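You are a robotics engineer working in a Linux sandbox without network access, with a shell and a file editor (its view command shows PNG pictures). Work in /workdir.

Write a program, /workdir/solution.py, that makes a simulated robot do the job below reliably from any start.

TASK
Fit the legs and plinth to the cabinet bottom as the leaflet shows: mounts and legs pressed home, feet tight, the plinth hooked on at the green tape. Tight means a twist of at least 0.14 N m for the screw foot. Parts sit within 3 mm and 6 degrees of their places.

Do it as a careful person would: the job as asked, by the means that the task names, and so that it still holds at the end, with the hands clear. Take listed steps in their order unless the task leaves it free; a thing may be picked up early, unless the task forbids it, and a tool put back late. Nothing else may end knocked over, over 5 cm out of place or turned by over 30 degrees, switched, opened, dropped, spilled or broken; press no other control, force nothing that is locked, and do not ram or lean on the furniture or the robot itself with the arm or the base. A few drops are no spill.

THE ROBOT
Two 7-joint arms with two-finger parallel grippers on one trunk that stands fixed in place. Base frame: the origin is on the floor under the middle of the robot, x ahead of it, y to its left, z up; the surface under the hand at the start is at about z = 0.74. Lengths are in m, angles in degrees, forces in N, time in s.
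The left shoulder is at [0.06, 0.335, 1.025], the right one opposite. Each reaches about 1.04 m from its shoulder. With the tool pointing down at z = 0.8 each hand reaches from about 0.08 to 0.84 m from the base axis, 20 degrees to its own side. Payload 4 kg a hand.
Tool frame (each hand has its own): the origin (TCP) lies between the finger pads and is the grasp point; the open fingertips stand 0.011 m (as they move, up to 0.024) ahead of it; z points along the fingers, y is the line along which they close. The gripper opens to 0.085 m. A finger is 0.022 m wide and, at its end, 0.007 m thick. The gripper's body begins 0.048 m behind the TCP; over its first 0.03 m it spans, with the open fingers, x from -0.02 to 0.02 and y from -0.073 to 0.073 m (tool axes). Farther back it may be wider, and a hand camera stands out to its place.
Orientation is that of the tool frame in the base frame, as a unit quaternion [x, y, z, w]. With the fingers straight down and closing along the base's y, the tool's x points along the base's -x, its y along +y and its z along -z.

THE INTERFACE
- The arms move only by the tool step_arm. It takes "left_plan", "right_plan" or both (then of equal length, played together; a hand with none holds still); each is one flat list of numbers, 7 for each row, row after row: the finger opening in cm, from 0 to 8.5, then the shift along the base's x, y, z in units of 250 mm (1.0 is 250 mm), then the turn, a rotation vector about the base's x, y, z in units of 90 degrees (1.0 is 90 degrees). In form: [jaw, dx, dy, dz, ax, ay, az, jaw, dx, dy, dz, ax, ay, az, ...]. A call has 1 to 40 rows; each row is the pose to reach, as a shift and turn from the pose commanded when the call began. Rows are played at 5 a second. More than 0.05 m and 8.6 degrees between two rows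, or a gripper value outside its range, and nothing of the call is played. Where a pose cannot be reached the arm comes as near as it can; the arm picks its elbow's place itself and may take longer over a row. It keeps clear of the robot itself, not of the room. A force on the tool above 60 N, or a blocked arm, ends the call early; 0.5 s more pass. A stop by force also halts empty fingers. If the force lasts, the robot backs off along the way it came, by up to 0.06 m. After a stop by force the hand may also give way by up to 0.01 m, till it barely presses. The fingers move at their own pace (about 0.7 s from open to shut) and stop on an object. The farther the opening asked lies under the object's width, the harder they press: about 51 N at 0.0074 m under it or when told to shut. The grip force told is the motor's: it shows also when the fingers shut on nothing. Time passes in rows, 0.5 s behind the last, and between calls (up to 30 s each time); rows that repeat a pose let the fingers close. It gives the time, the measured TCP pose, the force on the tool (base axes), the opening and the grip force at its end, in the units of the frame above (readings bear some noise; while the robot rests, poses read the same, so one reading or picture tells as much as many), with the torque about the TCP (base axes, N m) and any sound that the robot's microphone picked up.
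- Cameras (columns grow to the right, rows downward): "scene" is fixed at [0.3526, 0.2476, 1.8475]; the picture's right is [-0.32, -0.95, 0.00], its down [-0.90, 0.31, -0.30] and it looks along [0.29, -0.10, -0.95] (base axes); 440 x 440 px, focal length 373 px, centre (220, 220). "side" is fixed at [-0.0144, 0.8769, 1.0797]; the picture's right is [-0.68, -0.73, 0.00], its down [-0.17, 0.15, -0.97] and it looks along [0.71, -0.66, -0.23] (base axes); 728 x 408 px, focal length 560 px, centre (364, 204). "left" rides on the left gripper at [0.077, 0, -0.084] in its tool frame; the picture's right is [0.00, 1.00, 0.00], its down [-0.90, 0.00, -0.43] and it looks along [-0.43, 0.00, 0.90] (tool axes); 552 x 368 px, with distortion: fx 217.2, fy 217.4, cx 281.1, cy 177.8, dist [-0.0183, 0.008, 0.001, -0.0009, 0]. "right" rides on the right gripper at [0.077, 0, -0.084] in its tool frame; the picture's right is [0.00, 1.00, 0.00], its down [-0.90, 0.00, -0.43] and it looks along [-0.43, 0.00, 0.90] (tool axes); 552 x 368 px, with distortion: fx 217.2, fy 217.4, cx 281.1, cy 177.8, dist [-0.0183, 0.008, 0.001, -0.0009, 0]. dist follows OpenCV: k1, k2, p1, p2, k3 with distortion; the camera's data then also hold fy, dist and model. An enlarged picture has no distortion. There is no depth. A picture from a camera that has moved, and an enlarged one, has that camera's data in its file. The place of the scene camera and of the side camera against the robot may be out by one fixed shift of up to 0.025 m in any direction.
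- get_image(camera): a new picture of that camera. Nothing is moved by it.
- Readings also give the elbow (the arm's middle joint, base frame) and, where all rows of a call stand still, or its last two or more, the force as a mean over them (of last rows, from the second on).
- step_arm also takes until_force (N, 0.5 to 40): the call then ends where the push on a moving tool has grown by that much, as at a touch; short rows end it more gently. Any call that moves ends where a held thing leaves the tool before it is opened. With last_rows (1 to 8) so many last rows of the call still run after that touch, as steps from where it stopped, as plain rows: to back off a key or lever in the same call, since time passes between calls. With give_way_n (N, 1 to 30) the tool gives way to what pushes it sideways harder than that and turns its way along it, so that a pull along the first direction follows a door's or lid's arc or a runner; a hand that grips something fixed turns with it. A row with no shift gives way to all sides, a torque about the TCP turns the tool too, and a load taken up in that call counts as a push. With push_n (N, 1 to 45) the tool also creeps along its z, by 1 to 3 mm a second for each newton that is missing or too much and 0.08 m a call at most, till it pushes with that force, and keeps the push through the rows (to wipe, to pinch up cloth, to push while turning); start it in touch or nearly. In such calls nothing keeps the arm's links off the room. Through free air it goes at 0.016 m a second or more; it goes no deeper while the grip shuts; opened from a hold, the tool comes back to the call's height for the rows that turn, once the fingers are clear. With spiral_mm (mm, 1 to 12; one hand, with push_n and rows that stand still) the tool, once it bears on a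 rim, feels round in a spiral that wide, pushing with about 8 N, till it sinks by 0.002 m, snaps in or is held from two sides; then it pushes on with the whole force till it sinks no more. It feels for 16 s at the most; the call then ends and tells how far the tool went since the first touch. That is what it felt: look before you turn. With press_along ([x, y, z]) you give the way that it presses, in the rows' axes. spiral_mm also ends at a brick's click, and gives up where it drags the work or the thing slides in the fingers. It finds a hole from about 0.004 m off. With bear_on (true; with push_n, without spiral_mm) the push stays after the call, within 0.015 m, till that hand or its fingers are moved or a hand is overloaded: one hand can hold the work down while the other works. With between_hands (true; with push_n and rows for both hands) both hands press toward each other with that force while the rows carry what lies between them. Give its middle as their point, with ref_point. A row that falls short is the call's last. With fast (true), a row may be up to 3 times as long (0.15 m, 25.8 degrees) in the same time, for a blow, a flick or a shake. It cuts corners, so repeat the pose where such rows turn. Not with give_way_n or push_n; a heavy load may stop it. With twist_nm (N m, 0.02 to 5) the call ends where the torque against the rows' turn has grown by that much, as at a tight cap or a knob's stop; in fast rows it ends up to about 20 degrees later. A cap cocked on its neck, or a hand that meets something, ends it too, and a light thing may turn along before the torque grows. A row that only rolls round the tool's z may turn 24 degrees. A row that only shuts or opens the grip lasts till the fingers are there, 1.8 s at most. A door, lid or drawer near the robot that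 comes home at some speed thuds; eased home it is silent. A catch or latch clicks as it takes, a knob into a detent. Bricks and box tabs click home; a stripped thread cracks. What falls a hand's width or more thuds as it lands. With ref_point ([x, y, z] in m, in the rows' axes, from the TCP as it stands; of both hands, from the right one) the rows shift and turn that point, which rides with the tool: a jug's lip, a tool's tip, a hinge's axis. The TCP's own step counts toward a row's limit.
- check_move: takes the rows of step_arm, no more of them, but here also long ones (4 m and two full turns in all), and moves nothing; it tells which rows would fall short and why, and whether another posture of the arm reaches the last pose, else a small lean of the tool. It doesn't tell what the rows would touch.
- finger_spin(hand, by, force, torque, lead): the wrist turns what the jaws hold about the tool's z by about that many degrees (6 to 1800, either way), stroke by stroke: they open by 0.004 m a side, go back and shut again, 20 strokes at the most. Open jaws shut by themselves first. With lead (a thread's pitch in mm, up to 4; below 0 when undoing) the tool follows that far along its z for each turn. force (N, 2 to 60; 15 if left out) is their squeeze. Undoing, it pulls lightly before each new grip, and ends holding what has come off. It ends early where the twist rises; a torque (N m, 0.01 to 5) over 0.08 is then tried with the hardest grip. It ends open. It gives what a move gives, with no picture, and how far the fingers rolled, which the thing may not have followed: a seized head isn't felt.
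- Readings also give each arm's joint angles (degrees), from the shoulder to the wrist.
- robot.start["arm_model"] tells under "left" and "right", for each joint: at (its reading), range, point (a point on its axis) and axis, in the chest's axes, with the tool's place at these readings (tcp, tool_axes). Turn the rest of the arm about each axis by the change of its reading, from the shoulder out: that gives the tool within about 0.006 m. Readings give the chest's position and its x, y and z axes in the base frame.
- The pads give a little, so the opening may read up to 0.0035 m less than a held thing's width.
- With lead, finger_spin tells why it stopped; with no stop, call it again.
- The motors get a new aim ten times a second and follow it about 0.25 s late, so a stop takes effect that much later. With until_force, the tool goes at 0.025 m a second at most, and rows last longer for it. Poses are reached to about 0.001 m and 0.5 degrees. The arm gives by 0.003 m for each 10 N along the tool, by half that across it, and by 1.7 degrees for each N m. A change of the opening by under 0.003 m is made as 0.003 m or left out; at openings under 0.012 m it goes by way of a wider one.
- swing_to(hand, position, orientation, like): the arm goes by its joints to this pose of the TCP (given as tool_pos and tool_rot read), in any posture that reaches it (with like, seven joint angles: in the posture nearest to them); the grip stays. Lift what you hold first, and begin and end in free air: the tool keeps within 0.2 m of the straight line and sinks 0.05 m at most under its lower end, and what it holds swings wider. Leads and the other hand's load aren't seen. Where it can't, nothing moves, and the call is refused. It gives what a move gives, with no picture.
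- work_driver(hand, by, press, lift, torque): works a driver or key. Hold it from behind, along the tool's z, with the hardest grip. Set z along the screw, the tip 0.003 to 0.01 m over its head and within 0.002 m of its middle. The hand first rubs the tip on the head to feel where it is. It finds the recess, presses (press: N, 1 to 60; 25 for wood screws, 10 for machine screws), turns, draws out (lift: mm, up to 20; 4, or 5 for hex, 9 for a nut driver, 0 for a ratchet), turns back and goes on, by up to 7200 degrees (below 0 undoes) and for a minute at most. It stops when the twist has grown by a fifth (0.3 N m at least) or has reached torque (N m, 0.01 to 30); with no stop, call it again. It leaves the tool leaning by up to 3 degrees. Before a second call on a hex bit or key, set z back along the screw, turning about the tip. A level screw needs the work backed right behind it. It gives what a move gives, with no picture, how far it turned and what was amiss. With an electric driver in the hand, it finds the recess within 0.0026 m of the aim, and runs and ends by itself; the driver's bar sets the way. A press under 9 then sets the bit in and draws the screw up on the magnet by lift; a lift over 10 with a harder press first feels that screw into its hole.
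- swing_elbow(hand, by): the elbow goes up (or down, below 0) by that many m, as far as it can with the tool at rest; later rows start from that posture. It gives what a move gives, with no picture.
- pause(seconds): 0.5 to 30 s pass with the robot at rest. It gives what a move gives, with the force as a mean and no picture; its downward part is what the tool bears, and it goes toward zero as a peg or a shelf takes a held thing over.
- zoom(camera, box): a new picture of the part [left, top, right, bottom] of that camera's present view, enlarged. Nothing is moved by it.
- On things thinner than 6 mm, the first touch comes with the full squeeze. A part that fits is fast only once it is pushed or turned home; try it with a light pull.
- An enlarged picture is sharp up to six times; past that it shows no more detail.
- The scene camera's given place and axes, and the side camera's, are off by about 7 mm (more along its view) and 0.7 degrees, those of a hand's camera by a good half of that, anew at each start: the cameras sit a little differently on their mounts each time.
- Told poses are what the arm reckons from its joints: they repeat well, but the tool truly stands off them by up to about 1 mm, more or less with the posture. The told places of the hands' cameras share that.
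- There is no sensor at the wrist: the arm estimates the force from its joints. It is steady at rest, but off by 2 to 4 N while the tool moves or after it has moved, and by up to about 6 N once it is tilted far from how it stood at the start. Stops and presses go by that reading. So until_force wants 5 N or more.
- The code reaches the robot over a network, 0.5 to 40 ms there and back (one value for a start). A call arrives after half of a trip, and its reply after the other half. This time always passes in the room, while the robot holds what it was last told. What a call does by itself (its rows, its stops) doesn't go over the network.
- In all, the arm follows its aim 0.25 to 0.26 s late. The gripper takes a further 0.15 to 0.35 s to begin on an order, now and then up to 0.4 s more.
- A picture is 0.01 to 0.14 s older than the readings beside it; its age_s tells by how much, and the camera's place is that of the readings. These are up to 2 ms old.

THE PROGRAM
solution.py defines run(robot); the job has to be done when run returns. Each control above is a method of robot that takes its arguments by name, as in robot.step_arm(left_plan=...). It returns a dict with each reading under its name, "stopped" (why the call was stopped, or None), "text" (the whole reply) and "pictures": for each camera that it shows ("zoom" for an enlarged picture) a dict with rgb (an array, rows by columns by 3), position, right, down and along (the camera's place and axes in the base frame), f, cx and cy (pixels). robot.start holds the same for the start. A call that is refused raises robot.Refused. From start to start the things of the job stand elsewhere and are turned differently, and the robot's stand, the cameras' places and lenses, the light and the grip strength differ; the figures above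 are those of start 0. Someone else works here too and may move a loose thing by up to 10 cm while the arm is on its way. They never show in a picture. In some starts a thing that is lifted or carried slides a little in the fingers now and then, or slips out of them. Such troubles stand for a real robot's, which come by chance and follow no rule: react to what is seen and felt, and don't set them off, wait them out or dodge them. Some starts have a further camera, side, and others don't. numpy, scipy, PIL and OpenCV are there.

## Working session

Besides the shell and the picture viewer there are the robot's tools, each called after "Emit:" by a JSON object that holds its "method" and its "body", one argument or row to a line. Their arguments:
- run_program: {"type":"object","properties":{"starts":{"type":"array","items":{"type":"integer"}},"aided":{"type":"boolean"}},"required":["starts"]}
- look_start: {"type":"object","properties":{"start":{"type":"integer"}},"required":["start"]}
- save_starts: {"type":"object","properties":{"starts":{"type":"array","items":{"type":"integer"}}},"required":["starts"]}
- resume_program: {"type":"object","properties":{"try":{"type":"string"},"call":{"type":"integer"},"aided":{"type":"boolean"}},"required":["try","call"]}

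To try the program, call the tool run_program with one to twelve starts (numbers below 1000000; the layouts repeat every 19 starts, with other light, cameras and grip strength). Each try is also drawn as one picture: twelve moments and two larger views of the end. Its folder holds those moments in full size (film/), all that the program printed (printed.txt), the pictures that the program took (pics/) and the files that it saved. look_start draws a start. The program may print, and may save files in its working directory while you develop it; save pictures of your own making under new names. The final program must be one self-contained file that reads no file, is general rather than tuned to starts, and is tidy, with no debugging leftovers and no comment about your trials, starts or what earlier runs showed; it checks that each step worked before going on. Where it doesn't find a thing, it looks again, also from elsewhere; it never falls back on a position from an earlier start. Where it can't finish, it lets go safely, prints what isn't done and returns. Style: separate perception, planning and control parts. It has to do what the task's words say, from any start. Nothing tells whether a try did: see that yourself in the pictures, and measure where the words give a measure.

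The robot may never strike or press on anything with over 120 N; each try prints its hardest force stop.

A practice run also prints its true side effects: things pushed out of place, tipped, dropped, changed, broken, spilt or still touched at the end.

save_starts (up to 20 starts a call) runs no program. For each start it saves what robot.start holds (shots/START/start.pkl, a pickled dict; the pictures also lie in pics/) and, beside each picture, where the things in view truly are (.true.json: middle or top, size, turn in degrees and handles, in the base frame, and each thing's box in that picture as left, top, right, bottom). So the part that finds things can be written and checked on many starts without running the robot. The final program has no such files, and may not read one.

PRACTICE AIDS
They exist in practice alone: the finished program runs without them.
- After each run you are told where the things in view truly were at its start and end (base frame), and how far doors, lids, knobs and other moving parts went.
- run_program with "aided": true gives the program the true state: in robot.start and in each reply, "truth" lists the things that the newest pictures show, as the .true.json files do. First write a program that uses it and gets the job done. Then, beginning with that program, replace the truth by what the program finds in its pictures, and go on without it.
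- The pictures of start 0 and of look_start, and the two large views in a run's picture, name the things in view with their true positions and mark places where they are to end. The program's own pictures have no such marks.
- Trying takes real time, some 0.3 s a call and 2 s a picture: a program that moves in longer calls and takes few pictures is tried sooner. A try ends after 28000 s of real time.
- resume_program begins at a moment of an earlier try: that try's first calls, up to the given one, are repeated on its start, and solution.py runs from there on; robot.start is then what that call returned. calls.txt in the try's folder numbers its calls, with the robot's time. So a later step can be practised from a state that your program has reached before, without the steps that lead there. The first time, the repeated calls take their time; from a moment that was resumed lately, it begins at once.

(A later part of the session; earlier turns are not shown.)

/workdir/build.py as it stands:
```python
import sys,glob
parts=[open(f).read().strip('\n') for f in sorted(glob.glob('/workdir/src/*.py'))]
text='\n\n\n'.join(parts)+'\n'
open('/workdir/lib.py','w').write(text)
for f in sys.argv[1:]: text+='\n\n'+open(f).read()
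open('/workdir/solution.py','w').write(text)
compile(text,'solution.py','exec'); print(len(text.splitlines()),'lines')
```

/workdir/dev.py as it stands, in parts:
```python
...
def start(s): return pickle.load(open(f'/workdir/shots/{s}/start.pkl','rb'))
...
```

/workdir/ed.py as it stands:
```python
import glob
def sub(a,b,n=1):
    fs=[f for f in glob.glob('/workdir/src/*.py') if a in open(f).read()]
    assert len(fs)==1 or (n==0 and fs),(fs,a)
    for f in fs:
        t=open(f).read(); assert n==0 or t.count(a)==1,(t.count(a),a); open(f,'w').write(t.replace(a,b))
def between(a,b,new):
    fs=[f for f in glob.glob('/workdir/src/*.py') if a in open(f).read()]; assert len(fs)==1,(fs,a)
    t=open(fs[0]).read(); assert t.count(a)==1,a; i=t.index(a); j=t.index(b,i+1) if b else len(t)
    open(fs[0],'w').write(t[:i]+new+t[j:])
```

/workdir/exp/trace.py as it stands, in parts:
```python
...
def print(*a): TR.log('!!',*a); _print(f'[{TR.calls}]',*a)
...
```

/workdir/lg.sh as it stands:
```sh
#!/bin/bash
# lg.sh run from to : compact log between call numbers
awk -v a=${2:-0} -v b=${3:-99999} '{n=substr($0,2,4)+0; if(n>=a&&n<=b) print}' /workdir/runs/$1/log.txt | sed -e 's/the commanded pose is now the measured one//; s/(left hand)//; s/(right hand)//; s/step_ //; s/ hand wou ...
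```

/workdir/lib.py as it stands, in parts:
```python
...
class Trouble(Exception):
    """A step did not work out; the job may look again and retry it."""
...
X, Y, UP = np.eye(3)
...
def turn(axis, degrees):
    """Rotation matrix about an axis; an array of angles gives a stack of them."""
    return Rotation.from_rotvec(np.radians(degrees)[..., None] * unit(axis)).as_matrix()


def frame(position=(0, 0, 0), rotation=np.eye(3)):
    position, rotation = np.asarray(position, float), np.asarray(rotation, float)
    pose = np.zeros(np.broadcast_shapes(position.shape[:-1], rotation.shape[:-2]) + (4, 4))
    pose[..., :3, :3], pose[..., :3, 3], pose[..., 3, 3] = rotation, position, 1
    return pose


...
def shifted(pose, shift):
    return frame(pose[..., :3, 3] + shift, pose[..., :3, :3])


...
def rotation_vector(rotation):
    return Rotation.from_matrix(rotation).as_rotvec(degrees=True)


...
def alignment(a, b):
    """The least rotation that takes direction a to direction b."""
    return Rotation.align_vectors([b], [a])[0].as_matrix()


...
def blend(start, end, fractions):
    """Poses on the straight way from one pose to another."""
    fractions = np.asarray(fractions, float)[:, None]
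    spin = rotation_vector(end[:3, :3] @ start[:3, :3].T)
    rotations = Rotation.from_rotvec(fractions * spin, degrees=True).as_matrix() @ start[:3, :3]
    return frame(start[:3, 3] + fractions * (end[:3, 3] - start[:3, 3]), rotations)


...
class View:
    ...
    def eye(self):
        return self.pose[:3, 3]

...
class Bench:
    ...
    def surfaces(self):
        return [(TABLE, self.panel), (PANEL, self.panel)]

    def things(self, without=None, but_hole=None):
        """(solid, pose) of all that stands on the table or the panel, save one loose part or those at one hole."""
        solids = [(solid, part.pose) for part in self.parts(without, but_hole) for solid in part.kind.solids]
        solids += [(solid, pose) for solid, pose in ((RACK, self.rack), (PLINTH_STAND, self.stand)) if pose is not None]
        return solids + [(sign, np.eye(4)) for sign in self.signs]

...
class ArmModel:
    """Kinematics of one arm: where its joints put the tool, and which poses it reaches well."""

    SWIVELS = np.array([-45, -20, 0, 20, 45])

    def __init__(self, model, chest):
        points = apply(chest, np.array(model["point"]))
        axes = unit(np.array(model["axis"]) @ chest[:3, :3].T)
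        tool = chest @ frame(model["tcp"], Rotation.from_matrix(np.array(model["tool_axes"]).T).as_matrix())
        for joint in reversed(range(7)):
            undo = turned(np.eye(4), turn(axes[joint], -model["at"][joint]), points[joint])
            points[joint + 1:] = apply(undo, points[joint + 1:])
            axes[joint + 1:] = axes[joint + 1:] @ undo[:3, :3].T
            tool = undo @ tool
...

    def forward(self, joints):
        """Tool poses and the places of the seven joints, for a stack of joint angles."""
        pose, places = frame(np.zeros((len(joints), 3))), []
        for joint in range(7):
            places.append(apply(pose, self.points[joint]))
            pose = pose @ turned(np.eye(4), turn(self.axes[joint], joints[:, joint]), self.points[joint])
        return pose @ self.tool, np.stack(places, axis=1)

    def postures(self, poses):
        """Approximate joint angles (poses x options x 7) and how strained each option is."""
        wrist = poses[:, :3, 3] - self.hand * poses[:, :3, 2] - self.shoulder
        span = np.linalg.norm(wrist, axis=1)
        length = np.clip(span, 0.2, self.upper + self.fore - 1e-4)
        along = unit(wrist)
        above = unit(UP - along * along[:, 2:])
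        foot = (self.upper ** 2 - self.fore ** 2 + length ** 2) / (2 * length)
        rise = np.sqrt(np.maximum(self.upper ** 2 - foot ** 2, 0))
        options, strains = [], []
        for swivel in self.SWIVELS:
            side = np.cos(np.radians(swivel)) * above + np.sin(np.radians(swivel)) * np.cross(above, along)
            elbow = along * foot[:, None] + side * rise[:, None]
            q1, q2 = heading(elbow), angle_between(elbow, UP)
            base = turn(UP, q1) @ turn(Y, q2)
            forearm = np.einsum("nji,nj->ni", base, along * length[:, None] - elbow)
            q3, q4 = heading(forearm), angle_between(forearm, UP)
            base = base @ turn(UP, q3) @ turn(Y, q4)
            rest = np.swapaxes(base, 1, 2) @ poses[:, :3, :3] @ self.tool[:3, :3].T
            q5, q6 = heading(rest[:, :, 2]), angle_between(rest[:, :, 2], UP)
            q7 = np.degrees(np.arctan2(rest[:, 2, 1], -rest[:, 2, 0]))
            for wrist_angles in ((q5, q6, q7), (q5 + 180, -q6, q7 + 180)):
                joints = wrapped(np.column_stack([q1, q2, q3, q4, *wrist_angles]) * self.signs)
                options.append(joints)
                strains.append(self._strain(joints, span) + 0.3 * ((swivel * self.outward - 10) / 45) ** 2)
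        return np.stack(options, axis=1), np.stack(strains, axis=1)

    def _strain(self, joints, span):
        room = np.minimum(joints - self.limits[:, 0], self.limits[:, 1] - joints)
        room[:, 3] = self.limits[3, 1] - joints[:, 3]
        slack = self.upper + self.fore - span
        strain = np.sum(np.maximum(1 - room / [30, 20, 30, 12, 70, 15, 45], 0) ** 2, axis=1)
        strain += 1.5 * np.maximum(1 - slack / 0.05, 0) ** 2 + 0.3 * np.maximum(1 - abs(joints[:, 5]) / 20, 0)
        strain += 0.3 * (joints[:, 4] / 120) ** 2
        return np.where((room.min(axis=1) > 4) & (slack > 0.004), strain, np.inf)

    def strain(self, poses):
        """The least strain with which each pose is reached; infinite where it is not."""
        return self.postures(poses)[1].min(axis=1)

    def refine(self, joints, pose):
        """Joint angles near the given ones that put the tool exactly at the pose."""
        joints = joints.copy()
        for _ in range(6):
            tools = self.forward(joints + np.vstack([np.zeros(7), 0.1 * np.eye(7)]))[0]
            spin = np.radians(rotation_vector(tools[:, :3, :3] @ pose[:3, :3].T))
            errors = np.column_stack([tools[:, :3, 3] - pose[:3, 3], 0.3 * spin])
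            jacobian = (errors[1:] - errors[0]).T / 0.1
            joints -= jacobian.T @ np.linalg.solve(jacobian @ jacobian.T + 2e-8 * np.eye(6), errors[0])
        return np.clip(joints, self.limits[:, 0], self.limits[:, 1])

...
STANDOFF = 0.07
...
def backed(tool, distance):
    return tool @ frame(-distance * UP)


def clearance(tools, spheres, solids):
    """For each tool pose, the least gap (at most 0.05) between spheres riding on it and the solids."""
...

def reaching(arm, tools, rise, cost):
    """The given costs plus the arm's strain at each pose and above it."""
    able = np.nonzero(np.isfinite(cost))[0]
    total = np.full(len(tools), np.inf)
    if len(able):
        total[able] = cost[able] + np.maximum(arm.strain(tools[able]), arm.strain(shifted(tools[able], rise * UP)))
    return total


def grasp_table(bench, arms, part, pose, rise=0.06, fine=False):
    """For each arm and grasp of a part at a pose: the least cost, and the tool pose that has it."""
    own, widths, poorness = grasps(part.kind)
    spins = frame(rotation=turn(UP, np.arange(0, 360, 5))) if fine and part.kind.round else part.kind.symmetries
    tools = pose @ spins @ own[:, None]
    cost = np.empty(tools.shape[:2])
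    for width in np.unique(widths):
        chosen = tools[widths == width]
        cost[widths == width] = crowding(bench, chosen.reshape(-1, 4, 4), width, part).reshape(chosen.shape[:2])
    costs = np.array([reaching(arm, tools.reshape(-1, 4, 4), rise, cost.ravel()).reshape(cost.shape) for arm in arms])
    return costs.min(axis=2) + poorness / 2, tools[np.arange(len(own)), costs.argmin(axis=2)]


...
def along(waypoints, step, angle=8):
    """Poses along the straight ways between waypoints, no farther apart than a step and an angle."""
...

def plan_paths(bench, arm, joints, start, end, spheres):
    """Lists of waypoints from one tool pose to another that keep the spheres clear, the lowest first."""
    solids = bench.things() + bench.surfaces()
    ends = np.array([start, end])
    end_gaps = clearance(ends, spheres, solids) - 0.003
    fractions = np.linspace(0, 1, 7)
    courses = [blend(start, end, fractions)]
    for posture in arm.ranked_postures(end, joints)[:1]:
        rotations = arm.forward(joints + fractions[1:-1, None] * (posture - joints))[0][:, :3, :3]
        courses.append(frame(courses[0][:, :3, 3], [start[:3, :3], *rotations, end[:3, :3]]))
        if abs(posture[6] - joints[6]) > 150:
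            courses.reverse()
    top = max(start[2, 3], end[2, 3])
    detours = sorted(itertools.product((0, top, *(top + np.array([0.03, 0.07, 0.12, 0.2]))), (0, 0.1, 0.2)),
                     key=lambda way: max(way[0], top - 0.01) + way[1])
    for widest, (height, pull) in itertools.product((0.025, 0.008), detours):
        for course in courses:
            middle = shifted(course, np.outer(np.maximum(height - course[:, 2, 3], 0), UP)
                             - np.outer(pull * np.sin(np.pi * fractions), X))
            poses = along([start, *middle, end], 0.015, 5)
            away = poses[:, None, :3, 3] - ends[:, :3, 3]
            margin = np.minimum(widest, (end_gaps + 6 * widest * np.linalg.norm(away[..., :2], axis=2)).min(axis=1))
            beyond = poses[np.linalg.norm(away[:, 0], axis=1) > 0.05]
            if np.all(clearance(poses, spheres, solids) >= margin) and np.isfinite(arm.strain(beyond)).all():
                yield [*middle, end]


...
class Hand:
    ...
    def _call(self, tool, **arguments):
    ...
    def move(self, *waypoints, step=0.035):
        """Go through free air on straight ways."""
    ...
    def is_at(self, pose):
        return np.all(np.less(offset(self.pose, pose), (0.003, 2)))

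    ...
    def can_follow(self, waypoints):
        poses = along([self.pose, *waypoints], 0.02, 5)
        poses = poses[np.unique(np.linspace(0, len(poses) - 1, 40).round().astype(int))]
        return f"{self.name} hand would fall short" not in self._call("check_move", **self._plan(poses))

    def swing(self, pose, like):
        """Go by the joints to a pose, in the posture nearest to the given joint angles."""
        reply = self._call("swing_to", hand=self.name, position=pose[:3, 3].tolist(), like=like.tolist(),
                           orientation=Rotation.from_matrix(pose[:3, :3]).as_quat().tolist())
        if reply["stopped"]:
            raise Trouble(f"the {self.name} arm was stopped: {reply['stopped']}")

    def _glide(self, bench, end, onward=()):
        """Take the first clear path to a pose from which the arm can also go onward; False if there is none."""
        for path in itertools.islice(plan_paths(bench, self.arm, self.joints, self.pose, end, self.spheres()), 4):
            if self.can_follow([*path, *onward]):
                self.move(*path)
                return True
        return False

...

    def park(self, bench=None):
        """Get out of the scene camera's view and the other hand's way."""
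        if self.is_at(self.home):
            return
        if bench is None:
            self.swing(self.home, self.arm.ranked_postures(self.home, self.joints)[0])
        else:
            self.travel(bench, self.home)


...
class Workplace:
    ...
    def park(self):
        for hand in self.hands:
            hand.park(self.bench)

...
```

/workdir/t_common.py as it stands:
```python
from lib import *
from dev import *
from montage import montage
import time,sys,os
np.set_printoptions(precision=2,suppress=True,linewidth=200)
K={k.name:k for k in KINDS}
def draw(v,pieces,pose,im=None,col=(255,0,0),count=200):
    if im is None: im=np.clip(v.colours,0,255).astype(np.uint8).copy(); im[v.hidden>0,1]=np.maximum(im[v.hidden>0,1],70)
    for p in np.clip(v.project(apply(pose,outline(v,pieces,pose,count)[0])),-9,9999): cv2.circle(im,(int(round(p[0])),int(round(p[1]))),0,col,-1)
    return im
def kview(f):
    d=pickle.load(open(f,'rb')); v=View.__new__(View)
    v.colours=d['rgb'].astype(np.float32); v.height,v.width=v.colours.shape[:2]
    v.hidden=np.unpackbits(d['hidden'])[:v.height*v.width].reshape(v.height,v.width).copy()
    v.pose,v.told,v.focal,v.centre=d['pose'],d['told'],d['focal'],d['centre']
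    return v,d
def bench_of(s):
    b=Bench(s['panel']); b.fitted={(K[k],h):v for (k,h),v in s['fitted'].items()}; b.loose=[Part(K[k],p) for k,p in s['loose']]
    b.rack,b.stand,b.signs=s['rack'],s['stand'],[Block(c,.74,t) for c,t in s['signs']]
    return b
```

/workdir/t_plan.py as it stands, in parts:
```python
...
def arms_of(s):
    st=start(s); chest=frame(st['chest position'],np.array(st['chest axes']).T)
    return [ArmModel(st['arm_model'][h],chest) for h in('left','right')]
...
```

```bash
cd /workdir && cat > t_dbg.py <<'E'
from t_plan import *
for s in (0,1,2):
    D=pickle.load(open(f'runs/017_start{s}/ik.pkl','rb')); arms=arms_of(s)
    for r in D:
        arm=arms[r['hand']=='right']
        q=r['steps'][0][1].copy(); out=[]
        tr=[q]
        for p in r['poses']:
            q=arm.refine(q,p); tr.append(q)
        i,j,p=r['steps'][-1]
        print(s,r['hand'][0],len(r['poses']),i,'start',r['steps'][0][1].round(0),'real',j.round(0),'diff',(tr[min(i,len(tr)-1)]-j).round(0),'FAIL' if 'fail' in r else '', 'CHK' if 'fall short' in r['check'] else '')
        if 'fail' in r or 'fall short' in r['check']:
            print('     check:',r['check'][:300].replace('\n',' '))
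        if 'fail' in r:
            print('     1:',[l for l in r['fail'][0].split('\n') if 'joint ang' not in l and 'short' in l or 'reach' in l or 'limit' in l or 'command' in l]); print('     2:',[l for l in r['fail'][1].split('\n') if 'short' in l or 'reach' in l or 'command' in l]); print('     c:',r['fail'][2][:200],r['fail'][3])
E
python3 t_dbg.py
```

```text
0 l 20 20 start [-59.  12.   3.  87.  -1.  81.  13.] real [  36.   67.  108.   52.  -82.  117. -176.] diff [-16. -17. -85. -15.  64. -22.   1.] FAIL CHK
     check: left hand would fall short: row 19, 20 (row 19: joint 6, 7 at its end (1 is at the shoulder); short by 0.013 m and 3.0 degrees; another posture of the arm reaches the last pose)
     1: ['left hand out of reach, approached as far as the arm can: row 3 (row 3: joint 6, 7 at its end (1 is at the shoulder); short by 0.012 m and 3.0 degrees)']
     2: []
     c: every row is in reach (np.float64(0.00039999999999995595), np.float64(0.16198059454209884))
0 l 19 19 start [-59.  12.   4.  87.  -1.  82.  13.] real [  23.   48.  -16.   52.   56.   89. -102.] diff [ 0.  0.  0. -0. -0.  0.  0.]  
0 l 11 11 start [  23.   48.  -16.   52.   56.   89. -102.] real [-37.  41. -48.  58.  29.  92.   7.] diff [ 1. -1.  2.  0. -1. -1.  1.]  
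0 l 10 10 start [-37.  41. -48.  58.  29.  92.   7.] real [-20.  44. -64.  70.  39.  88.  46.] diff [ 0.  0.  0. -0. -0.  0. -0.]  
0 l 22 22 start [-20.  44. -64.  70.  39.  88.  46.] real [  13.   71. -111.   40.   93.  117.  175.] diff [  6.  -6.  28. -12. -22.  -8.  -0.] FAIL CHK
     check: left hand would fall short: row 20, 21, 22 (row 20: joint 6, 7 at its end (1 is at the shoulder); short by 0.012 m and 8.0 degrees; another posture of the arm reaches the last pose)
     1: ['left hand out of reach, approached as far as the arm can: row 4 (row 4: joint 6, 7 at its end (1 is at the shoulder); short by 0.012 m and 8.0 degrees)']
     2: []
     c: every row is in reach (np.float64(0.0010295630140986715), np.float64(0.0))
0 l 22 22 start [-63.  12.  -1.  87.   0.  81.  12.] real [  19.   66.  107.   54.  -79.  117. -175.] diff [-16. -23. -83.  -4.  62. -27.   0.] FAIL CHK
     check: left hand would fall short: row 22 (row 22: joint 6, 7 at its end (1 is at the shoulder); short by 0.01 m and 3.0 degrees; another posture of the arm reaches the last pose)
     1: ['left hand out of reach, approached as far as the arm can: row 6 (row 6: joint 6, 7 at its end (1 is at the shoulder); short by 0.011 m and 4.0 degrees)']
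     2: []
     c: every row is in reach (np.float64(0.000538516480713422), np.float64(0.11460126234383808))
0 l 17 17 start [-61.  12.   1.  87.   0.  81.  12.] real [  2.  23.  -6. 100.  39.  16. -46.] diff [-1.  0. -1. -0.  2.  0. -1.]  
0 l 17 17 start [  2.  23.  -6. 100.  39.  16. -46.] real [-26.  34. -21.  80. -37.  59. -90.] diff [-0.  0. -1. -0.  0. -0. -0.]  
0 l 11 11 start [-26.  34. -21.  80. -37.  59. -90.] real [   6.   32.    4.   72.   12.  102. -150.] diff [ 0. -0.  0.  0.  0.  0. -0.]  
0 l 16 16 start [   6.   32.    4.   72.   12.  102. -150.] real [-19.  19. -24.  95.  31.  45. -47.] diff [ 2. -0.  3. -0. -1.  0.  1.]  
0 l 4 4 start [-19.  19. -24.  95.  31.  45. -47.] real [  29.   10.    8.  118.   58.   48. -105.] diff [-20.   1. -24.  -1.   4.   4.  -3.]  
0 r 9 9 start [-62.  12.   0.  87.  -0.  81.  12.] real [-24.  41. -14.  62.  22. 104.  26.] diff [-0.  0. -2. -0.  1.  1. -1.]  
0 r 11 11 start [-24.  41. -14.  62.  22. 104.  26.] real [-32.  25. -47.  95.  -8.  50.  60.] diff [-0. -0.  0. -0. -0.  0.  0.]  
0 r 16 16 start [-32.  25. -47.  95.  -8.  50.  60.] real [  9.  32.  14.  79.  21.  54. -64.] diff [ 0.  0.  1. -0. -1. -0.  1.]  
0 r 15 15 start [  9.  32.  14.  79.  21.  54. -64.] real [  50.   45.   23.   52.  -12.  101. -166.] diff [-0. -0. -1. -0.  1. -0. -0.]  
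0 r 18 18 start [  50.   45.   23.   52.  -12.  101. -166.] real [   6.   67.  115.   83.  -67.  116. -175.] diff [  4. -20. -28.   0.  21. -23.   0.]  
0 r 22 22 start [   6.   67.  115.   83.  -67.  116. -175.] real [ 14.  60.  78.  38. -34.  95. -64.] diff [  1.   6.  22.   0. -20.   6.   6.]  
0 r 8 8 start [ 14.  60.  78.  38. -34.  95. -64.] real [  28.   51.   82.   70.  -51.   97. -111.] diff [-0.  0.  0. -0. -0.  0.  0.]  
0 r 6 6 start [  28.   51.   82.   70.  -51.   97. -111.] real [ 40.  30.  78. 120. -84.  71. -64.] diff [-1. -1. -2. -0.  1. -1. -0.]  
0 r 8 8 start [ 40.  30.  78. 120. -84.  71. -64.] real [   3.   55.   76.   48.  -55.  104. -111.] diff [ 0. -0.  0.  1.  0. -1.  0.]  
0 r 19 16 start [   3.   55.   76.   48.  -55.  104. -111.] real [  19.   66.  114.   73.  -72.  117. -176.] diff [ 5.  3.  7.  9.  2. -0.  1.] FAIL CHK
     check: right hand would fall short: row 11, 12, 13, 14, 15, 16, 17, 18, 19 (row 11: joint 6, 7 at its end (1 is at the shoulder); short by 0.004 m and 4.0 degrees; another posture of the arm reaches the last pose)
     1: ['right hand out of reach, approached as far as the arm can: row 3 (row 3: joint 6, 7 at its end (1 is at the shoulder); short by 0.004 m and 4.0 degrees)']
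     2: []
     c: every row is in reach (np.float64(0.0003162277660168031), np.float64(0.17145238763496595))
0 r 16 16 start [-59.  12.   4.  87.  -1.  82.  12.] real [-11.  22. -40.  92.  15.  71.  45.] diff [ 1. -0.  1.  0. -0. -0.  0.]  
1 l 12 12 start [-60.  12.   2.  87.  -0.  82.  12.] real [  18.   24.    1.   90.   28.   79. -121.] diff [-15.   2. -23.  -1.   8.   5.  -8.]  
1 l 14 14 start [  18.   24.    1.   90.   28.   79. -121.] real [ -12.   23.   22.   83.   -9.   75. -164.] diff [0. 0. 0. 0. 0. 0. 0.]  
1 l 13 13 start [ -12.   23.   22.   83.   -9.   75. -164.] real [  41.   40.   -3.   56.   20.  108. -141.] diff [-1.  0. -2. -0.  1.  0. -1.]  
1 l 21 16 start [  41.   40.   -3.   56.   20.  108. -141.] real [  52.   73.  120.   53.  -64.  118. -175.] diff [ -3. -15. -41.  -5.  33. -18.   0.] FAIL CHK
     check: left hand would fall short: row 13, 14, 15, 16, 17, 18, 19, 20, 21 (row 13: joint 6, 7 at its end (1 is at the shoulder); short by 0.009 m and 6.0 degrees; another posture of the arm reaches the last pose)
     1: ['left hand out of reach, approached as far as the arm can: row 5 (row 5: joint 6, 7 at its end (1 is at the shoulder); short by 0.008 m and 5.0 degrees)']
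     2: []
     c: every row is in reach (np.float64(0.0005196152422706593), np.float64(0.0))
1 l 11 11 start [-59.  12.   4.  87.  -1.  82.  12.] real [-28.  26. -20.  81.   9.  75.  22.] diff [ 1. -0.  1.  0. -0. -1.  0.]  
1 l 7 7 start [-28.  26. -20.  81.   9.  75.  22.] real [-20.  51. -28.  32.  21. 100.  76.] diff [ 0.  1. -1. -1.  1.  1. -0.]  
1 l 17 17 start [-20.  51. -28.  32.  21. 100.  76.] real [ 13.  23. -32. 107.  -4.   9.  21.] diff [ 0. -0.  0.  0.  1.  0. -1.]  
1 l 13 13 start [ 13.  23. -32. 107.  -4.   9.  21.] real [ 29.  18.  20.  89.   6.  64. -50.] diff [ 2.  0.  3. -0. -1.  0.  1.]  
1 l 11 11 start [ 29.  18.  20.  89.   6.  64. -50.] real [-28.  44. -18.  47.  -0.  83.  59.] diff [  7.  -2.  18.   1. -13.   0.   6.]  
1 l 9 9 start [-28.  44. -18.  47.  -0.  83.  59.] real [-32.  35. -42.  82.  -7.  76. 102.] diff [-0.  0. -0.  0.  0.  0.  0.]  
1 l 10 10 start [-32.  35. -42.  82.  -7.  76. 102.] real [ 31.  48. -37.  42.  26.  96.  99.] diff [ 0.  0. -1. -1.  1.  1. -0.]  
1 r 18 18 start [-59.  12.   4.  86.  -1.  82.  13.] real [ -8.  39. -33.  61.  34.  91.  65.] diff [ 1. -0.  2. -0. -1. -0.  1.]  
1 r 16 16 start [ -8.  39. -33.  61.  34.  91.  65.] real [ -45.   77. -119.   71.   88.   92.  175.] diff [ -4. -19.  38.  -6. -40. -24.  -0.] FAIL CHK
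     check: right hand would fall short: row 16 (row 16: joint 7 at its end (1 is at the shoulder); short by 0.01 m and 9.0 degrees; another posture of the arm reaches the last pose)
     1: ['right hand out of reach, approached as far as the arm can: row 8 (row 8: joint 7 at its end (1 is at the shoulder); short by 0.01 m and 9.0 degrees)']
     2: []
     c: every row is in reach (np.float64(0.00022360679774995434), np.float64(0.0))
1 r 24 24 start [-63.  12.  -1.  86.   0.  82.  12.] real [ 31.  54. -34.  30.  28. 100. -21.] diff [-0.  1. -3. -1.  2.  1. -1.]  
1 r 16 16 start [ 31.  54. -34.  30.  28. 100. -21.] real [-44.  26. -42.  84.  17.  76.  26.] diff [ 1. -0.  1. -0. -1.  0.  0.]  
1 r 14 14 start [-44.  26. -42.  84.  17.  76.  26.] real [  28.   34.   13.   84.   40.   71. -111.] diff [-14.   1. -24.  -1.  12.   8.  -8.]  
1 r 12 12 start [  28.   34.   13.   84.   40.   71. -111.] real [  38.   34.   28.   68.  -14.   97. -176.] diff [-4. -1. -8. -0.  4. -1.  0.]  
1 r 14 14 start [  38.   34.   28.   68.  -14.   97. -176.] real [  29.   82.  121.   83.  -89.   78. -175.] diff [  4. -27. -40.  -0.  42. -35.   0.] FAIL CHK
     check: right hand would fall short: row 14 (row 14: joint 7 at its end (1 is at the shoulder); short by 0.003 m and 1.0 degrees; another posture of the arm reaches the last pose)
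     1: []
     2: []
     c: every row is in reach (np.float64(0.0005477225575051058), np.float64(0.11298153864921213))
1 r 21 21 start [-60.  12.   2.  86.  -0.  82.  12.] real [ -6.  50. -36.  40.  27.  95.  95.] diff [-0. -0. -1.  0.  1. -0. -0.]  
1 r 14 14 start [ -6.  50. -36.  40.  27.  95.  95.] real [-34.  55. -66.  53.  53. 118. 175.] diff [-10.  -3.   1.  11.   7.  -2.  -0.] FAIL CHK
     check: right hand would fall short: row 11, 12, 13, 14 (row 11: joint 6, 7 at its end (1 is at the shoulder); short by 0.025 m and 7.0 degrees; another posture of the arm reaches the last pose)
     1: ['right hand out of reach, approached as far as the arm can: row 3 (row 3: joint 6, 7 at its end (1 is at the shoulder); short by 0.023 m and 7.0 degrees)']
     2: []
     c: every row is in reach (np.float64(0.0004898979485566723), np.float64(0.0))
1 r 21 21 start [-63.  12.  -2.  87.   0.  81.  11.] real [  27.   30.   60.   86.  -26.   78. -175.] diff [-31.  -8. -51.  -2.  23.  -5.   0.]  
1 r 10 10 start [  27.   30.   60.   86.  -26.   78. -175.] real [  40.   24.   44.   82.  -17.   81. -128.] diff [-2. -1. -4.  0.  2. -1. -2.]  
2 l 23 23 start [-59.  12.   3.  87.  -1.  81.  12.] real [  24.   49.   64.   64.  -47.  118. -175.] diff [ -7.  -3. -26.  -6.   3. -10.   0.] FAIL CHK
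     check: left hand would fall short: row 20, 21, 22, 23 (row 20: joint 6, 7 at its end (1 is at the shoulder); short by 0.004 m and 1.0 degrees; another posture of the arm reaches the last pose)
     1: ['left hand out of reach, approached as far as the arm can: row 5 (row 5: joint 6, 7 at its end (1 is at the shoulder); short by 0.026 m and 8.0 degrees)']
     2: []
     c: every row is in reach (np.float64(0.0005385164807134426), np.float64(0.0))
2 l 20 20 start [-61.  12.   2.  87.  -0.  81.  12.] real [-105.  -97.  -27.  103.  -85.  108. -176.] diff [ 22.  28. -43.  -4.  32. -46.   0.] FAIL CHK
     check: left hand would fall short: row 20 (row 20: joint 7 at its end (1 is at the shoulder); short by 0.011 m and 3.0 degrees; another posture of the arm reaches the last pose)
     1: ['left hand out of reach, approached as far as the arm can: row 4 (row 4: joint 7 at its end (1 is at the shoulder); short by 0.011 m and 3.0 degrees)']
     2: []
     c: every row is in reach (np.float64(0.0015842979517755426), np.float64(0.0))
2 l 24 24 start [-63.  12.  -2.  87.   0.  81.  11.] real [  57.   41.   47.   68.  -31.   52. -175.] diff [-21.  -5. -42.  -1.  38.  -4.   0.]  
2 l 16 8 start [  57.   41.   47.   68.  -31.   52. -175.] real [  57.   74.  125.   85.  -89.  112. -175.] diff [  2. -33. -41.   4.  38. -36.   0.] FAIL CHK
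     check: left hand would fall short: row 6, 7, 8, 9, 10, 11, 12, 13, 14, 15, 16 (row 6: joint 7 at its end (1 is at the shoulder); short by 0.007 m and 2.0 degrees; another posture of the arm reaches the last pose)
     1: ['left hand out of reach, approached as far as the arm can: row 6 (row 6: joint 7 at its end (1 is at the shoulder); short by 0.007 m and 2.0 degrees)']
     2: []
     c: every row is in reach (np.float64(0.0005099019513592549), np.float64(0.33980456843558693))
2 l 16 16 start [-59.  12.   4.  87.  -1.  81.  13.] real [ -1.  44.  -6.  42.   4.  94. -94.] diff [ 1. -0.  2.  0. -1. -0.  1.]  
2 l 9 9 start [ -1.  44.  -6.  42.   4.  94. -94.] real [-29.  34. -18.  69.  20.  49. -19.] diff [ 1. -0.  1.  0. -0. -0.  0.]  
2 l 19 19 start [-29.  34. -18.  69.  20.  49. -19.] real [  62.   43.   48.   78.  -35.   28. -175.] diff [ -8.  -4. -16.  -1.  25.  -3.   0.]  
2 l 18 8 start [  62.   43.   48.   78.  -35.   28. -175.] real [  69.   74.  111.   78.  -89.   74. -175.] diff [ -8. -12. -15.  -8.  26.   0.   0.] FAIL CHK
     check: left hand would fall short: row 4, 5, 6, 7, 8, 9, 10, 11, 12, 13, 14, 15, 16, 17, 18 (row 4: joint 7 at its end (1 is at the shoulder); short by 0.023 m and 8.0 degrees; another posture of the arm reaches the last pose)
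     1: ['left hand out of reach, approached as far as the arm can: row 4 (row 4: joint 7 at its end (1 is at the shoulder); short by 0.023 m and 8.0 degrees)']
     2: []
     c: every row is in reach (np.float64(0.0005099019513592767), np.float64(0.11424313544104485))
2 l 13 13 start [-59.  12.   3.  87.  -1.  81.  12.] real [-36.  34.  -3.  80. -45.  76. -70.] diff [ 1. -0.  2. -0. -1.  1.  1.]  
2 l 16 16 start [-36.  34.  -3.  80. -45.  76. -70.] real [-58.  12. -19. 111. -18.  32.  41.] diff [ 3. -0.  4.  0. -2.  0.  2.]  
2 l 12 12 start [-58.  12. -19. 111. -18.  32.  41.] real [  1.  30. -37.  74.  26.  94.  33.] diff [-1.  0. -1. -0.  0.  0. -0.]  
2 r 15 15 start [-59.  12.   4.  87.  -1.  82.  13.] real [-16.  30. -13.  82. -24.  75. -72.] diff [ 1.  0.  2. -0. -1.  0.  1.]  
2 r 6 6 start [-16.  30. -13.  82. -24.  75. -72.] real [  33.   32.   20.   65.  -10.   84. -138.] diff [-10.  -0. -18.  -1.   9.  -0.  -6.]  
2 r 20 16 start [  33.   32.   20.   65.  -10.   84. -138.] real [  39.   59.   96.   58.  -72.  117. -175.] diff [ -9.  -6. -16.  -1.   6.  -9.   0.] FAIL CHK
     check: right hand would fall short: row 10, 11, 12, 13, 14, 15, 16, 17, 18, 19, 20 (row 10: joint 6, 7 at its end (1 is at the shoulder); short by 0.004 m and 4.0 degrees; another posture of the arm reaches the last pose)
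     1: ['right hand out of reach, approached as far as the arm can: row 2 (row 2: joint 6, 7 at its end (1 is at the shoulder); short by 0.004 m and 4.0 degrees)']
     2: []
     c: every row is in reach (np.float64(9.999999999998899e-05), np.float64(0.0))
2 r 20 20 start [-59.  12.   4.  86.  -1.  82.  13.] real [  3.  49. -16.  41. -18.  96. -83.] diff [ 0. -0.  1.  1. -1. -1.  0.]  
2 r 7 7 start [  3.  49. -16.  41. -18.  96. -83.] real [-21.  56. -19.  40. -22. 112. -58.] diff [ 0.  0. -1. -1.  1.  0. -0.]  
2 r 10 10 start [-21.  56. -19.  40. -22. 112. -58.] real [-10.  13.  -0. 103.  34.  56. -83.] diff [ 0. -0.  1.  0. -0. -1.  1.]  
2 r 16 16 start [-10.  13.  -0. 103.  34.  56. -83.] real [ 22.  34. -21.  86.  64.  39. -78.] diff [ 1. -0.  1.  0. -1. -1. -0.]  
2 r 10 10 start [ 22.  34. -21.  86.  64.  39. -78.] real [ 15.  46. -36.  55.  10.  86. -86.] diff [-0.  0. -0. -0. -0.  0. -0.]  
2 r 12 12 start [ 15.  46. -36.  55.  10.  86. -86.] real [-11.  10. -24. 112.  39.  46. -75.] diff [-1.  0. -1. -0. -0.  0.  0.]  
2 r 20 20 start [-11.  10. -24. 112.  39.  46. -75.] real [-55.  41. -76.  78.  39.  91.  99.] diff [ 10. -12.  29.   1. -18.  -9.  15.]  
2 r 22 16 start [-55.  41. -76.  78.  39.  91.  99.] real [ -49.   82. -134.   73.   78.  117.  176.] diff [ -2.  -5.  15. -10. -13.  -8.  -1.] FAIL CHK
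     check: right hand would fall short: row 13, 14, 15, 16, 17, 18, 19, 20, 21, 22 (row 13: joint 6, 7 at its end (1 is at the shoulder); short by 0.002 m and 3.0 degrees; another posture of the arm reaches the last pose)
     1: ['right hand out of reach, approached as far as the arm can: row 5 (row 5: joint 6, 7 at its end (1 is at the shoulder); short by 0.002 m and 4.0 degrees)']
     2: []
     c: every row is in reach (np.float64(0.0004472135954999087), np.float64(0.1590693939173389))
```

```bash
cd /workdir && cat > e.py <<'E'
from ed import *
between('''    def forward(self, joints):''','''    def postures(''','''    def chain(self, joints):
        """The tool's pose, and a point on each joint's axis and that axis, at these joint angles."""
        pose, points, axes = np.eye(4), np.empty((7, 3)), np.empty((7, 3))
        rotations = Rotation.from_rotvec(self.axes * joints[:, None], degrees=True).as_matrix()
        for joint, (point, rotation) in enumerate(zip(self.points, rotations)):
            points[joint], axes[joint] = pose[:3, :3] @ point + pose[:3, 3], pose[:3, :3] @ self.axes[joint]
            pose[:3, :3] = pose[:3, :3] @ rotation
            pose[:3, 3] = points[joint] - pose[:3, :3] @ point
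        return pose @ self.tool, points, axes

''')
between('''    def refine(self, joints, pose):''',None,'''    def solve(self, joints, pose):
        """The joint angles nearest to the given ones that put the tool at a pose; None if there are none."""
        for _ in range(10):
            tool, points, axes = self.chain(joints)
            spin = np.radians(rotation_vector(pose[:3, :3] @ tool[:3, :3].T))
            error = np.concatenate([pose[:3, 3] - tool[:3, 3], 0.3 * spin])
            jacobian = np.hstack([np.cross(axes, tool[:3, 3] - points), 0.3 * axes]).T
            joints = joints + np.degrees(jacobian.T @ np.linalg.solve(jacobian @ jacobian.T + 1e-4 * np.eye(6), error))
            if np.linalg.norm(error) < 0.002:
                return joints
        return None

    def room(self, joints):
        return np.minimum(joints - self.limits[:, 0], self.limits[:, 1] - joints)

    def follow(self, joints, waypoints):
        """The joint angles in which the arm ends a straight way through poses; None if a joint runs toward its end."""
        margins = np.minimum(self.MARGINS, self.room(joints) - 2)
        for pose in along(waypoints, 0.04):
            joints = self.solve(joints, pose)
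            if joints is None or np.any(self.room(joints) < margins):
                return None
        return joints

    def ranked_postures(self, pose, now):
        """Joint angles for one pose, the easiest to take from the present ones first."""
        options, strains = self.postures(pose[None])
        cost = strains[0] + abs(options[0] - now).max(axis=1) / 250
        solutions = (self.solve(options[0, i], pose) for i in np.argsort(cost) if np.isfinite(cost[i]))
        return (joints for joints in solutions if joints is not None)
''')
sub('''    SWIVELS = np.array([-45, -20, 0, 20, 45])
''','''    SWIVELS = np.array([-45, -20, 0, 20, 45])
    MARGINS = np.array([5, 5, 5, 0, 5, 2, 12])
''')
sub('''        room = np.minimum(joints - self.limits[:, 0], self.limits[:, 1] - joints)
        room[:, 3] = self.limits[3, 1] - joints[:, 3]
''','''        room = self.room(joints)
        room[:, 3] = self.limits[3, 1] - joints[:, 3]
''')
sub('''np.where((room.min(axis=1) > 4) & (slack > 0.004), strain, np.inf)''','''np.where(np.all(room > self.MARGINS + 3, axis=1) & (slack > 0.004), strain, np.inf)''')
between('''def reaching(''','''def grasp_table(''','''def reaching(arm, tools, rise, cost):
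    """The given costs plus the arm's strain at each pose, above it and behind it."""
    able = np.nonzero(np.isfinite(cost))[0]
    total = np.full(len(tools), np.inf)
    if len(able):
        ways = (tools[able], shifted(tools[able], rise * UP), backed(tools[able], STANDOFF))
        total[able] = cost[able] + np.max([arm.strain(poses) for poses in ways], axis=0)
    return total


''')
between('''def plan_paths(''',None,'''def plan_paths(bench, arm, joints, start, end, onward, spheres):
    """Lists of waypoints from one tool pose to another, the lowest first.

    They keep the spheres clear, and the arm can follow them and the onward poses from its present joint angles.
    """
    solids = bench.things() + bench.surfaces()
    ends = np.array([start, end])
    end_gaps = clearance(ends, spheres, solids) - 0.003
    fractions = np.linspace(0, 1, 7)
    courses = [blend(start, end, fractions)]
    for posture in itertools.islice(arm.ranked_postures(end, joints), 1):
        rotations = [arm.chain(joints + fraction * (posture - joints))[0][:3, :3] for fraction in fractions[1:-1]]
        courses.append(frame(courses[0][:, :3, 3], [start[:3, :3], *rotations, end[:3, :3]]))
    top, failures = max(start[2, 3], end[2, 3]), [0] * len(courses)
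    detours = sorted(itertools.product((0, top, *(top + np.array([0.03, 0.07, 0.12, 0.2]))), (0, 0.1, 0.2)),
                     key=lambda way: max(way[0], top - 0.01) + way[1])
    for widest, (height, pull), (index, course) in itertools.product((0.025, 0.008), detours, enumerate(courses)):
        if failures[index] > 8:
            continue
        middle = shifted(course, np.outer(np.maximum(height - course[:, 2, 3], 0), UP)
                         - np.outer(pull * np.sin(np.pi * fractions), X))
        poses = along([start, *middle, end], 0.015, 5)
        away = poses[:, None, :3, 3] - ends[:, :3, 3]
        margin = np.minimum(widest, (end_gaps + 6 * widest * np.linalg.norm(away[..., :2], axis=2)).min(axis=1))
        if np.all(clearance(poses, spheres, solids) >= margin):
            if arm.follow(joints, [start, *middle, end, *onward]) is None:
                failures[index] += 1
            else:
                yield [*middle, end]


def plan_aloft(arm, pose):
    """Upright tool poses high over the near table edge, where the arm can change its posture, the nearest first."""
    place = [0.44, np.clip(pose[1, 3] * arm.outward, 0.15, 0.6) * arm.outward, 1.08]
    poses = frame(place, turn(UP, np.array([0, 60, -60, 120, -120])) @ alignment(pose[:3, 2], -UP) @ pose[:3, :3])
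    return poses[arm.strain(poses) < 1]


def plan_descents(bench, arm, joints, end, onward, spheres):
    """(pose aloft, joint angles there, waypoints from there) of ways down to a pose, and onward from it."""
    for posture in arm.ranked_postures(end, joints):
        if arm.follow(posture, [end, *onward, end]) is not None:
            for aloft in plan_aloft(arm, end)[:2]:
                for path in itertools.islice(plan_paths(bench, arm, posture, end, aloft, (), spheres), 1):
                    yield aloft, arm.follow(posture, [end, *path]), [*path[-2::-1], end]
''')
between('''    def _glide(''','''    def park(self, bench=None)''','''    def _glide(self, paths, onward=()):
        """Take the first of some paths from whose end the arm can also go onward; False if there is none."""
        for path in itertools.islice(paths, 3):
            if self.can_follow([*path, *onward]):
                self.move(*path)
                return True
        return False

    def travel(self, bench, end, onward=()):
        """Go to a pose clear of all that is known, changing the arm's posture aloft if need be."""
        arm, spheres = self.arm, self.spheres()
        if self._glide(plan_paths(bench, arm, self.joints, self.pose, end, onward, spheres), onward):
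            return
        descents = list(itertools.islice(plan_descents(bench, arm, self.joints, end, onward, spheres), 3))
        if descents and any(self._glide(plan_paths(bench, arm, self.joints, self.pose, aloft, (), spheres))
                            for aloft in plan_aloft(arm, self.pose)):
            for aloft, posture, path in descents:
                if self.swing(aloft, posture) and self._glide([path], onward):
                    return
        raise Trouble(f"the {self.name} hand finds no way")

''')
between('''    def swing(self, pose, like):''','''    def _glide(''','''    def swing(self, pose, like):
        """Go by the joints to a pose, in the posture nearest to the given joint angles; False if the arm cannot."""
        with contextlib.suppress(Trouble):
            self._call("swing_to", hand=self.name, position=pose[:3, 3].tolist(), like=like.tolist(),
                       orientation=Rotation.from_matrix(pose[:3, :3]).as_quat().tolist())
        return self.is_at(pose)

''')
between('''    def park(self, bench=None)''',None,'''    def park(self, bench=None):
        """Get out of the scene camera's view and the other hand's way."""
        if self.is_at(self.home):
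            return
        if bench is not None:
            self.travel(bench, self.home)
        elif not any(self.swing(self.home, posture) for posture in self.arm.ranked_postures(self.home, self.joints)):
            raise Trouble(f"the {self.name} arm does not swing aside")
''')
E
python3 e.py && python3 build.py && grep -n "refine\|forward(" src/*.py; W=220 ./lg.sh 015_start2 360 425; grep -c . runs/015_start2/calls.txt; sed -n 368,373p runs/015_start2/calls.txt | cut -c1-300
```

```text
2058 lines
[ 361 508.6] r {'until_force': 7} [728.3 101.4 904.9] F [-1.1, -1.2, 0.5] M [0.04, 0.01, 0.07] w 0.0409 | in row 5 : the force on the tool changed by as much as was asked; the commanded pose now lies on the row's lin | 
[ 362 521.1] r {'push_n': 10, 'spiral_mm': 3} [727.6 100.2 824.9] F [-0.1, -4.4, 3.9] M [-0.01, 0.17, 0.3] w 0.0409 | | 
[ 363 523.2] r {'until_force': 7} [728. 100.5 811.4] F [-0.5, -4.3, 3.7] M [-0.04, 0.26, 0.18] w 0.0409 | in row 7 : the force on the tool changed by as much as was asked; the commanded pose now lies on the row's lin | 
[ 366 526.0] check: right(row 35: joint 5, 7 at its end ; short by 0.014 m and 1.0 degrees; another posture of the ar
[ 367 526.0] check: right(row 36: joint 5, 7 at its end ; short by 0.013 m and 1.0 degrees; another posture of the arm re
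[ 372 537.2] !! Trouble: the right hand did not arrive: out of reach.
[ 374 540.8] === clip 1 attempt 1
[ 375 540.8] check: right(row 1: joint 3, 7 at its end ; short by 0.011 m and 2.0 degrees; another
[ 376 540.8] check: right(row 1: joint 3, 7 at its end ; short by 0.012 m and 2.0 degrees; ano
[ 377 540.8] check: right(row 2: joint 3, 7 at its end ; short by 0.016 m and 1.0
[ 378 540.8] check: right(row 1: joint 3, 7 at its end ; short
[ 381 553.9] swing r {'hand': 'right'} [ 400.4 -599.9 1120. ] F [0.2, 0.0, -0.8] M [-0.19, -0.06, -0.01] w 0.0648 | | 
[ 393 564.2] sight 1 True [-0. 0.4 -0. ] panel err [ 0.1 -1. -0.9] yaw -2.09/-2.0
[ 394 564.2] seated clip off [0. 0. 0.5] turn 1.1 err [-0.8 -0.8 -0.5] tilt 0.0/0 yaw -91.0/-91.0
[ 398 567.2] sight 1 True [-0.2 0.1 -0. ] panel err [-0.2 -0.9 -0.9] yaw -2.09/-2.0
[ 399 567.2] seated clip off [0. 0. 0.5] turn 1.1 err [-1. -0.7 -0.5] tilt 0.0/0 yaw -91.0/-91.0
[ 399 567.2] === clip 0 attempt 0
[ 407 573.8] survey panel err [ 0.1 -1.5 -0.9] yaw -2.09/-2.0 loose p c f f f f missing [0, 0, 0, 0, 0] signs 1 rack True
[ 407 573.8] plan clip [642. -89.6 745.9] L cost 2.0 lean 45 w 0.0408 final True cpu 0.1
[ 409 576.5] check: left(row 29: joint 7 at its end ; short by 0.035 m and 6.0 degrees; anoth
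[ 414 587.2] refind clip sup 1.21 moved [0.6 2.3 0.6] err [ 0.4 0.5 -0.5] tilt 0.0/0 yaw 4.7/5.0
[ 422 600.4] !! Trouble: the left hand did not arrive: out of reach.
[ 425 604.5] held clip shift [ 0.1 -0.5 -0.5] turn [0.1 0. 0.1] err [-0.1 -0.1 -0.2] tilt 0.1/0 yaw 4.3/4.0 | before err [ 0.2 0.5 -0.4] tilt 0.1/0 yaw 4.4/4.0
985
368 526.1 s check_move
369 530.5 s step_arm
370 534.8 s step_arm
371 536.5 s step_arm
372 537.2 s step_arm
373 538.3 s step_arm
```

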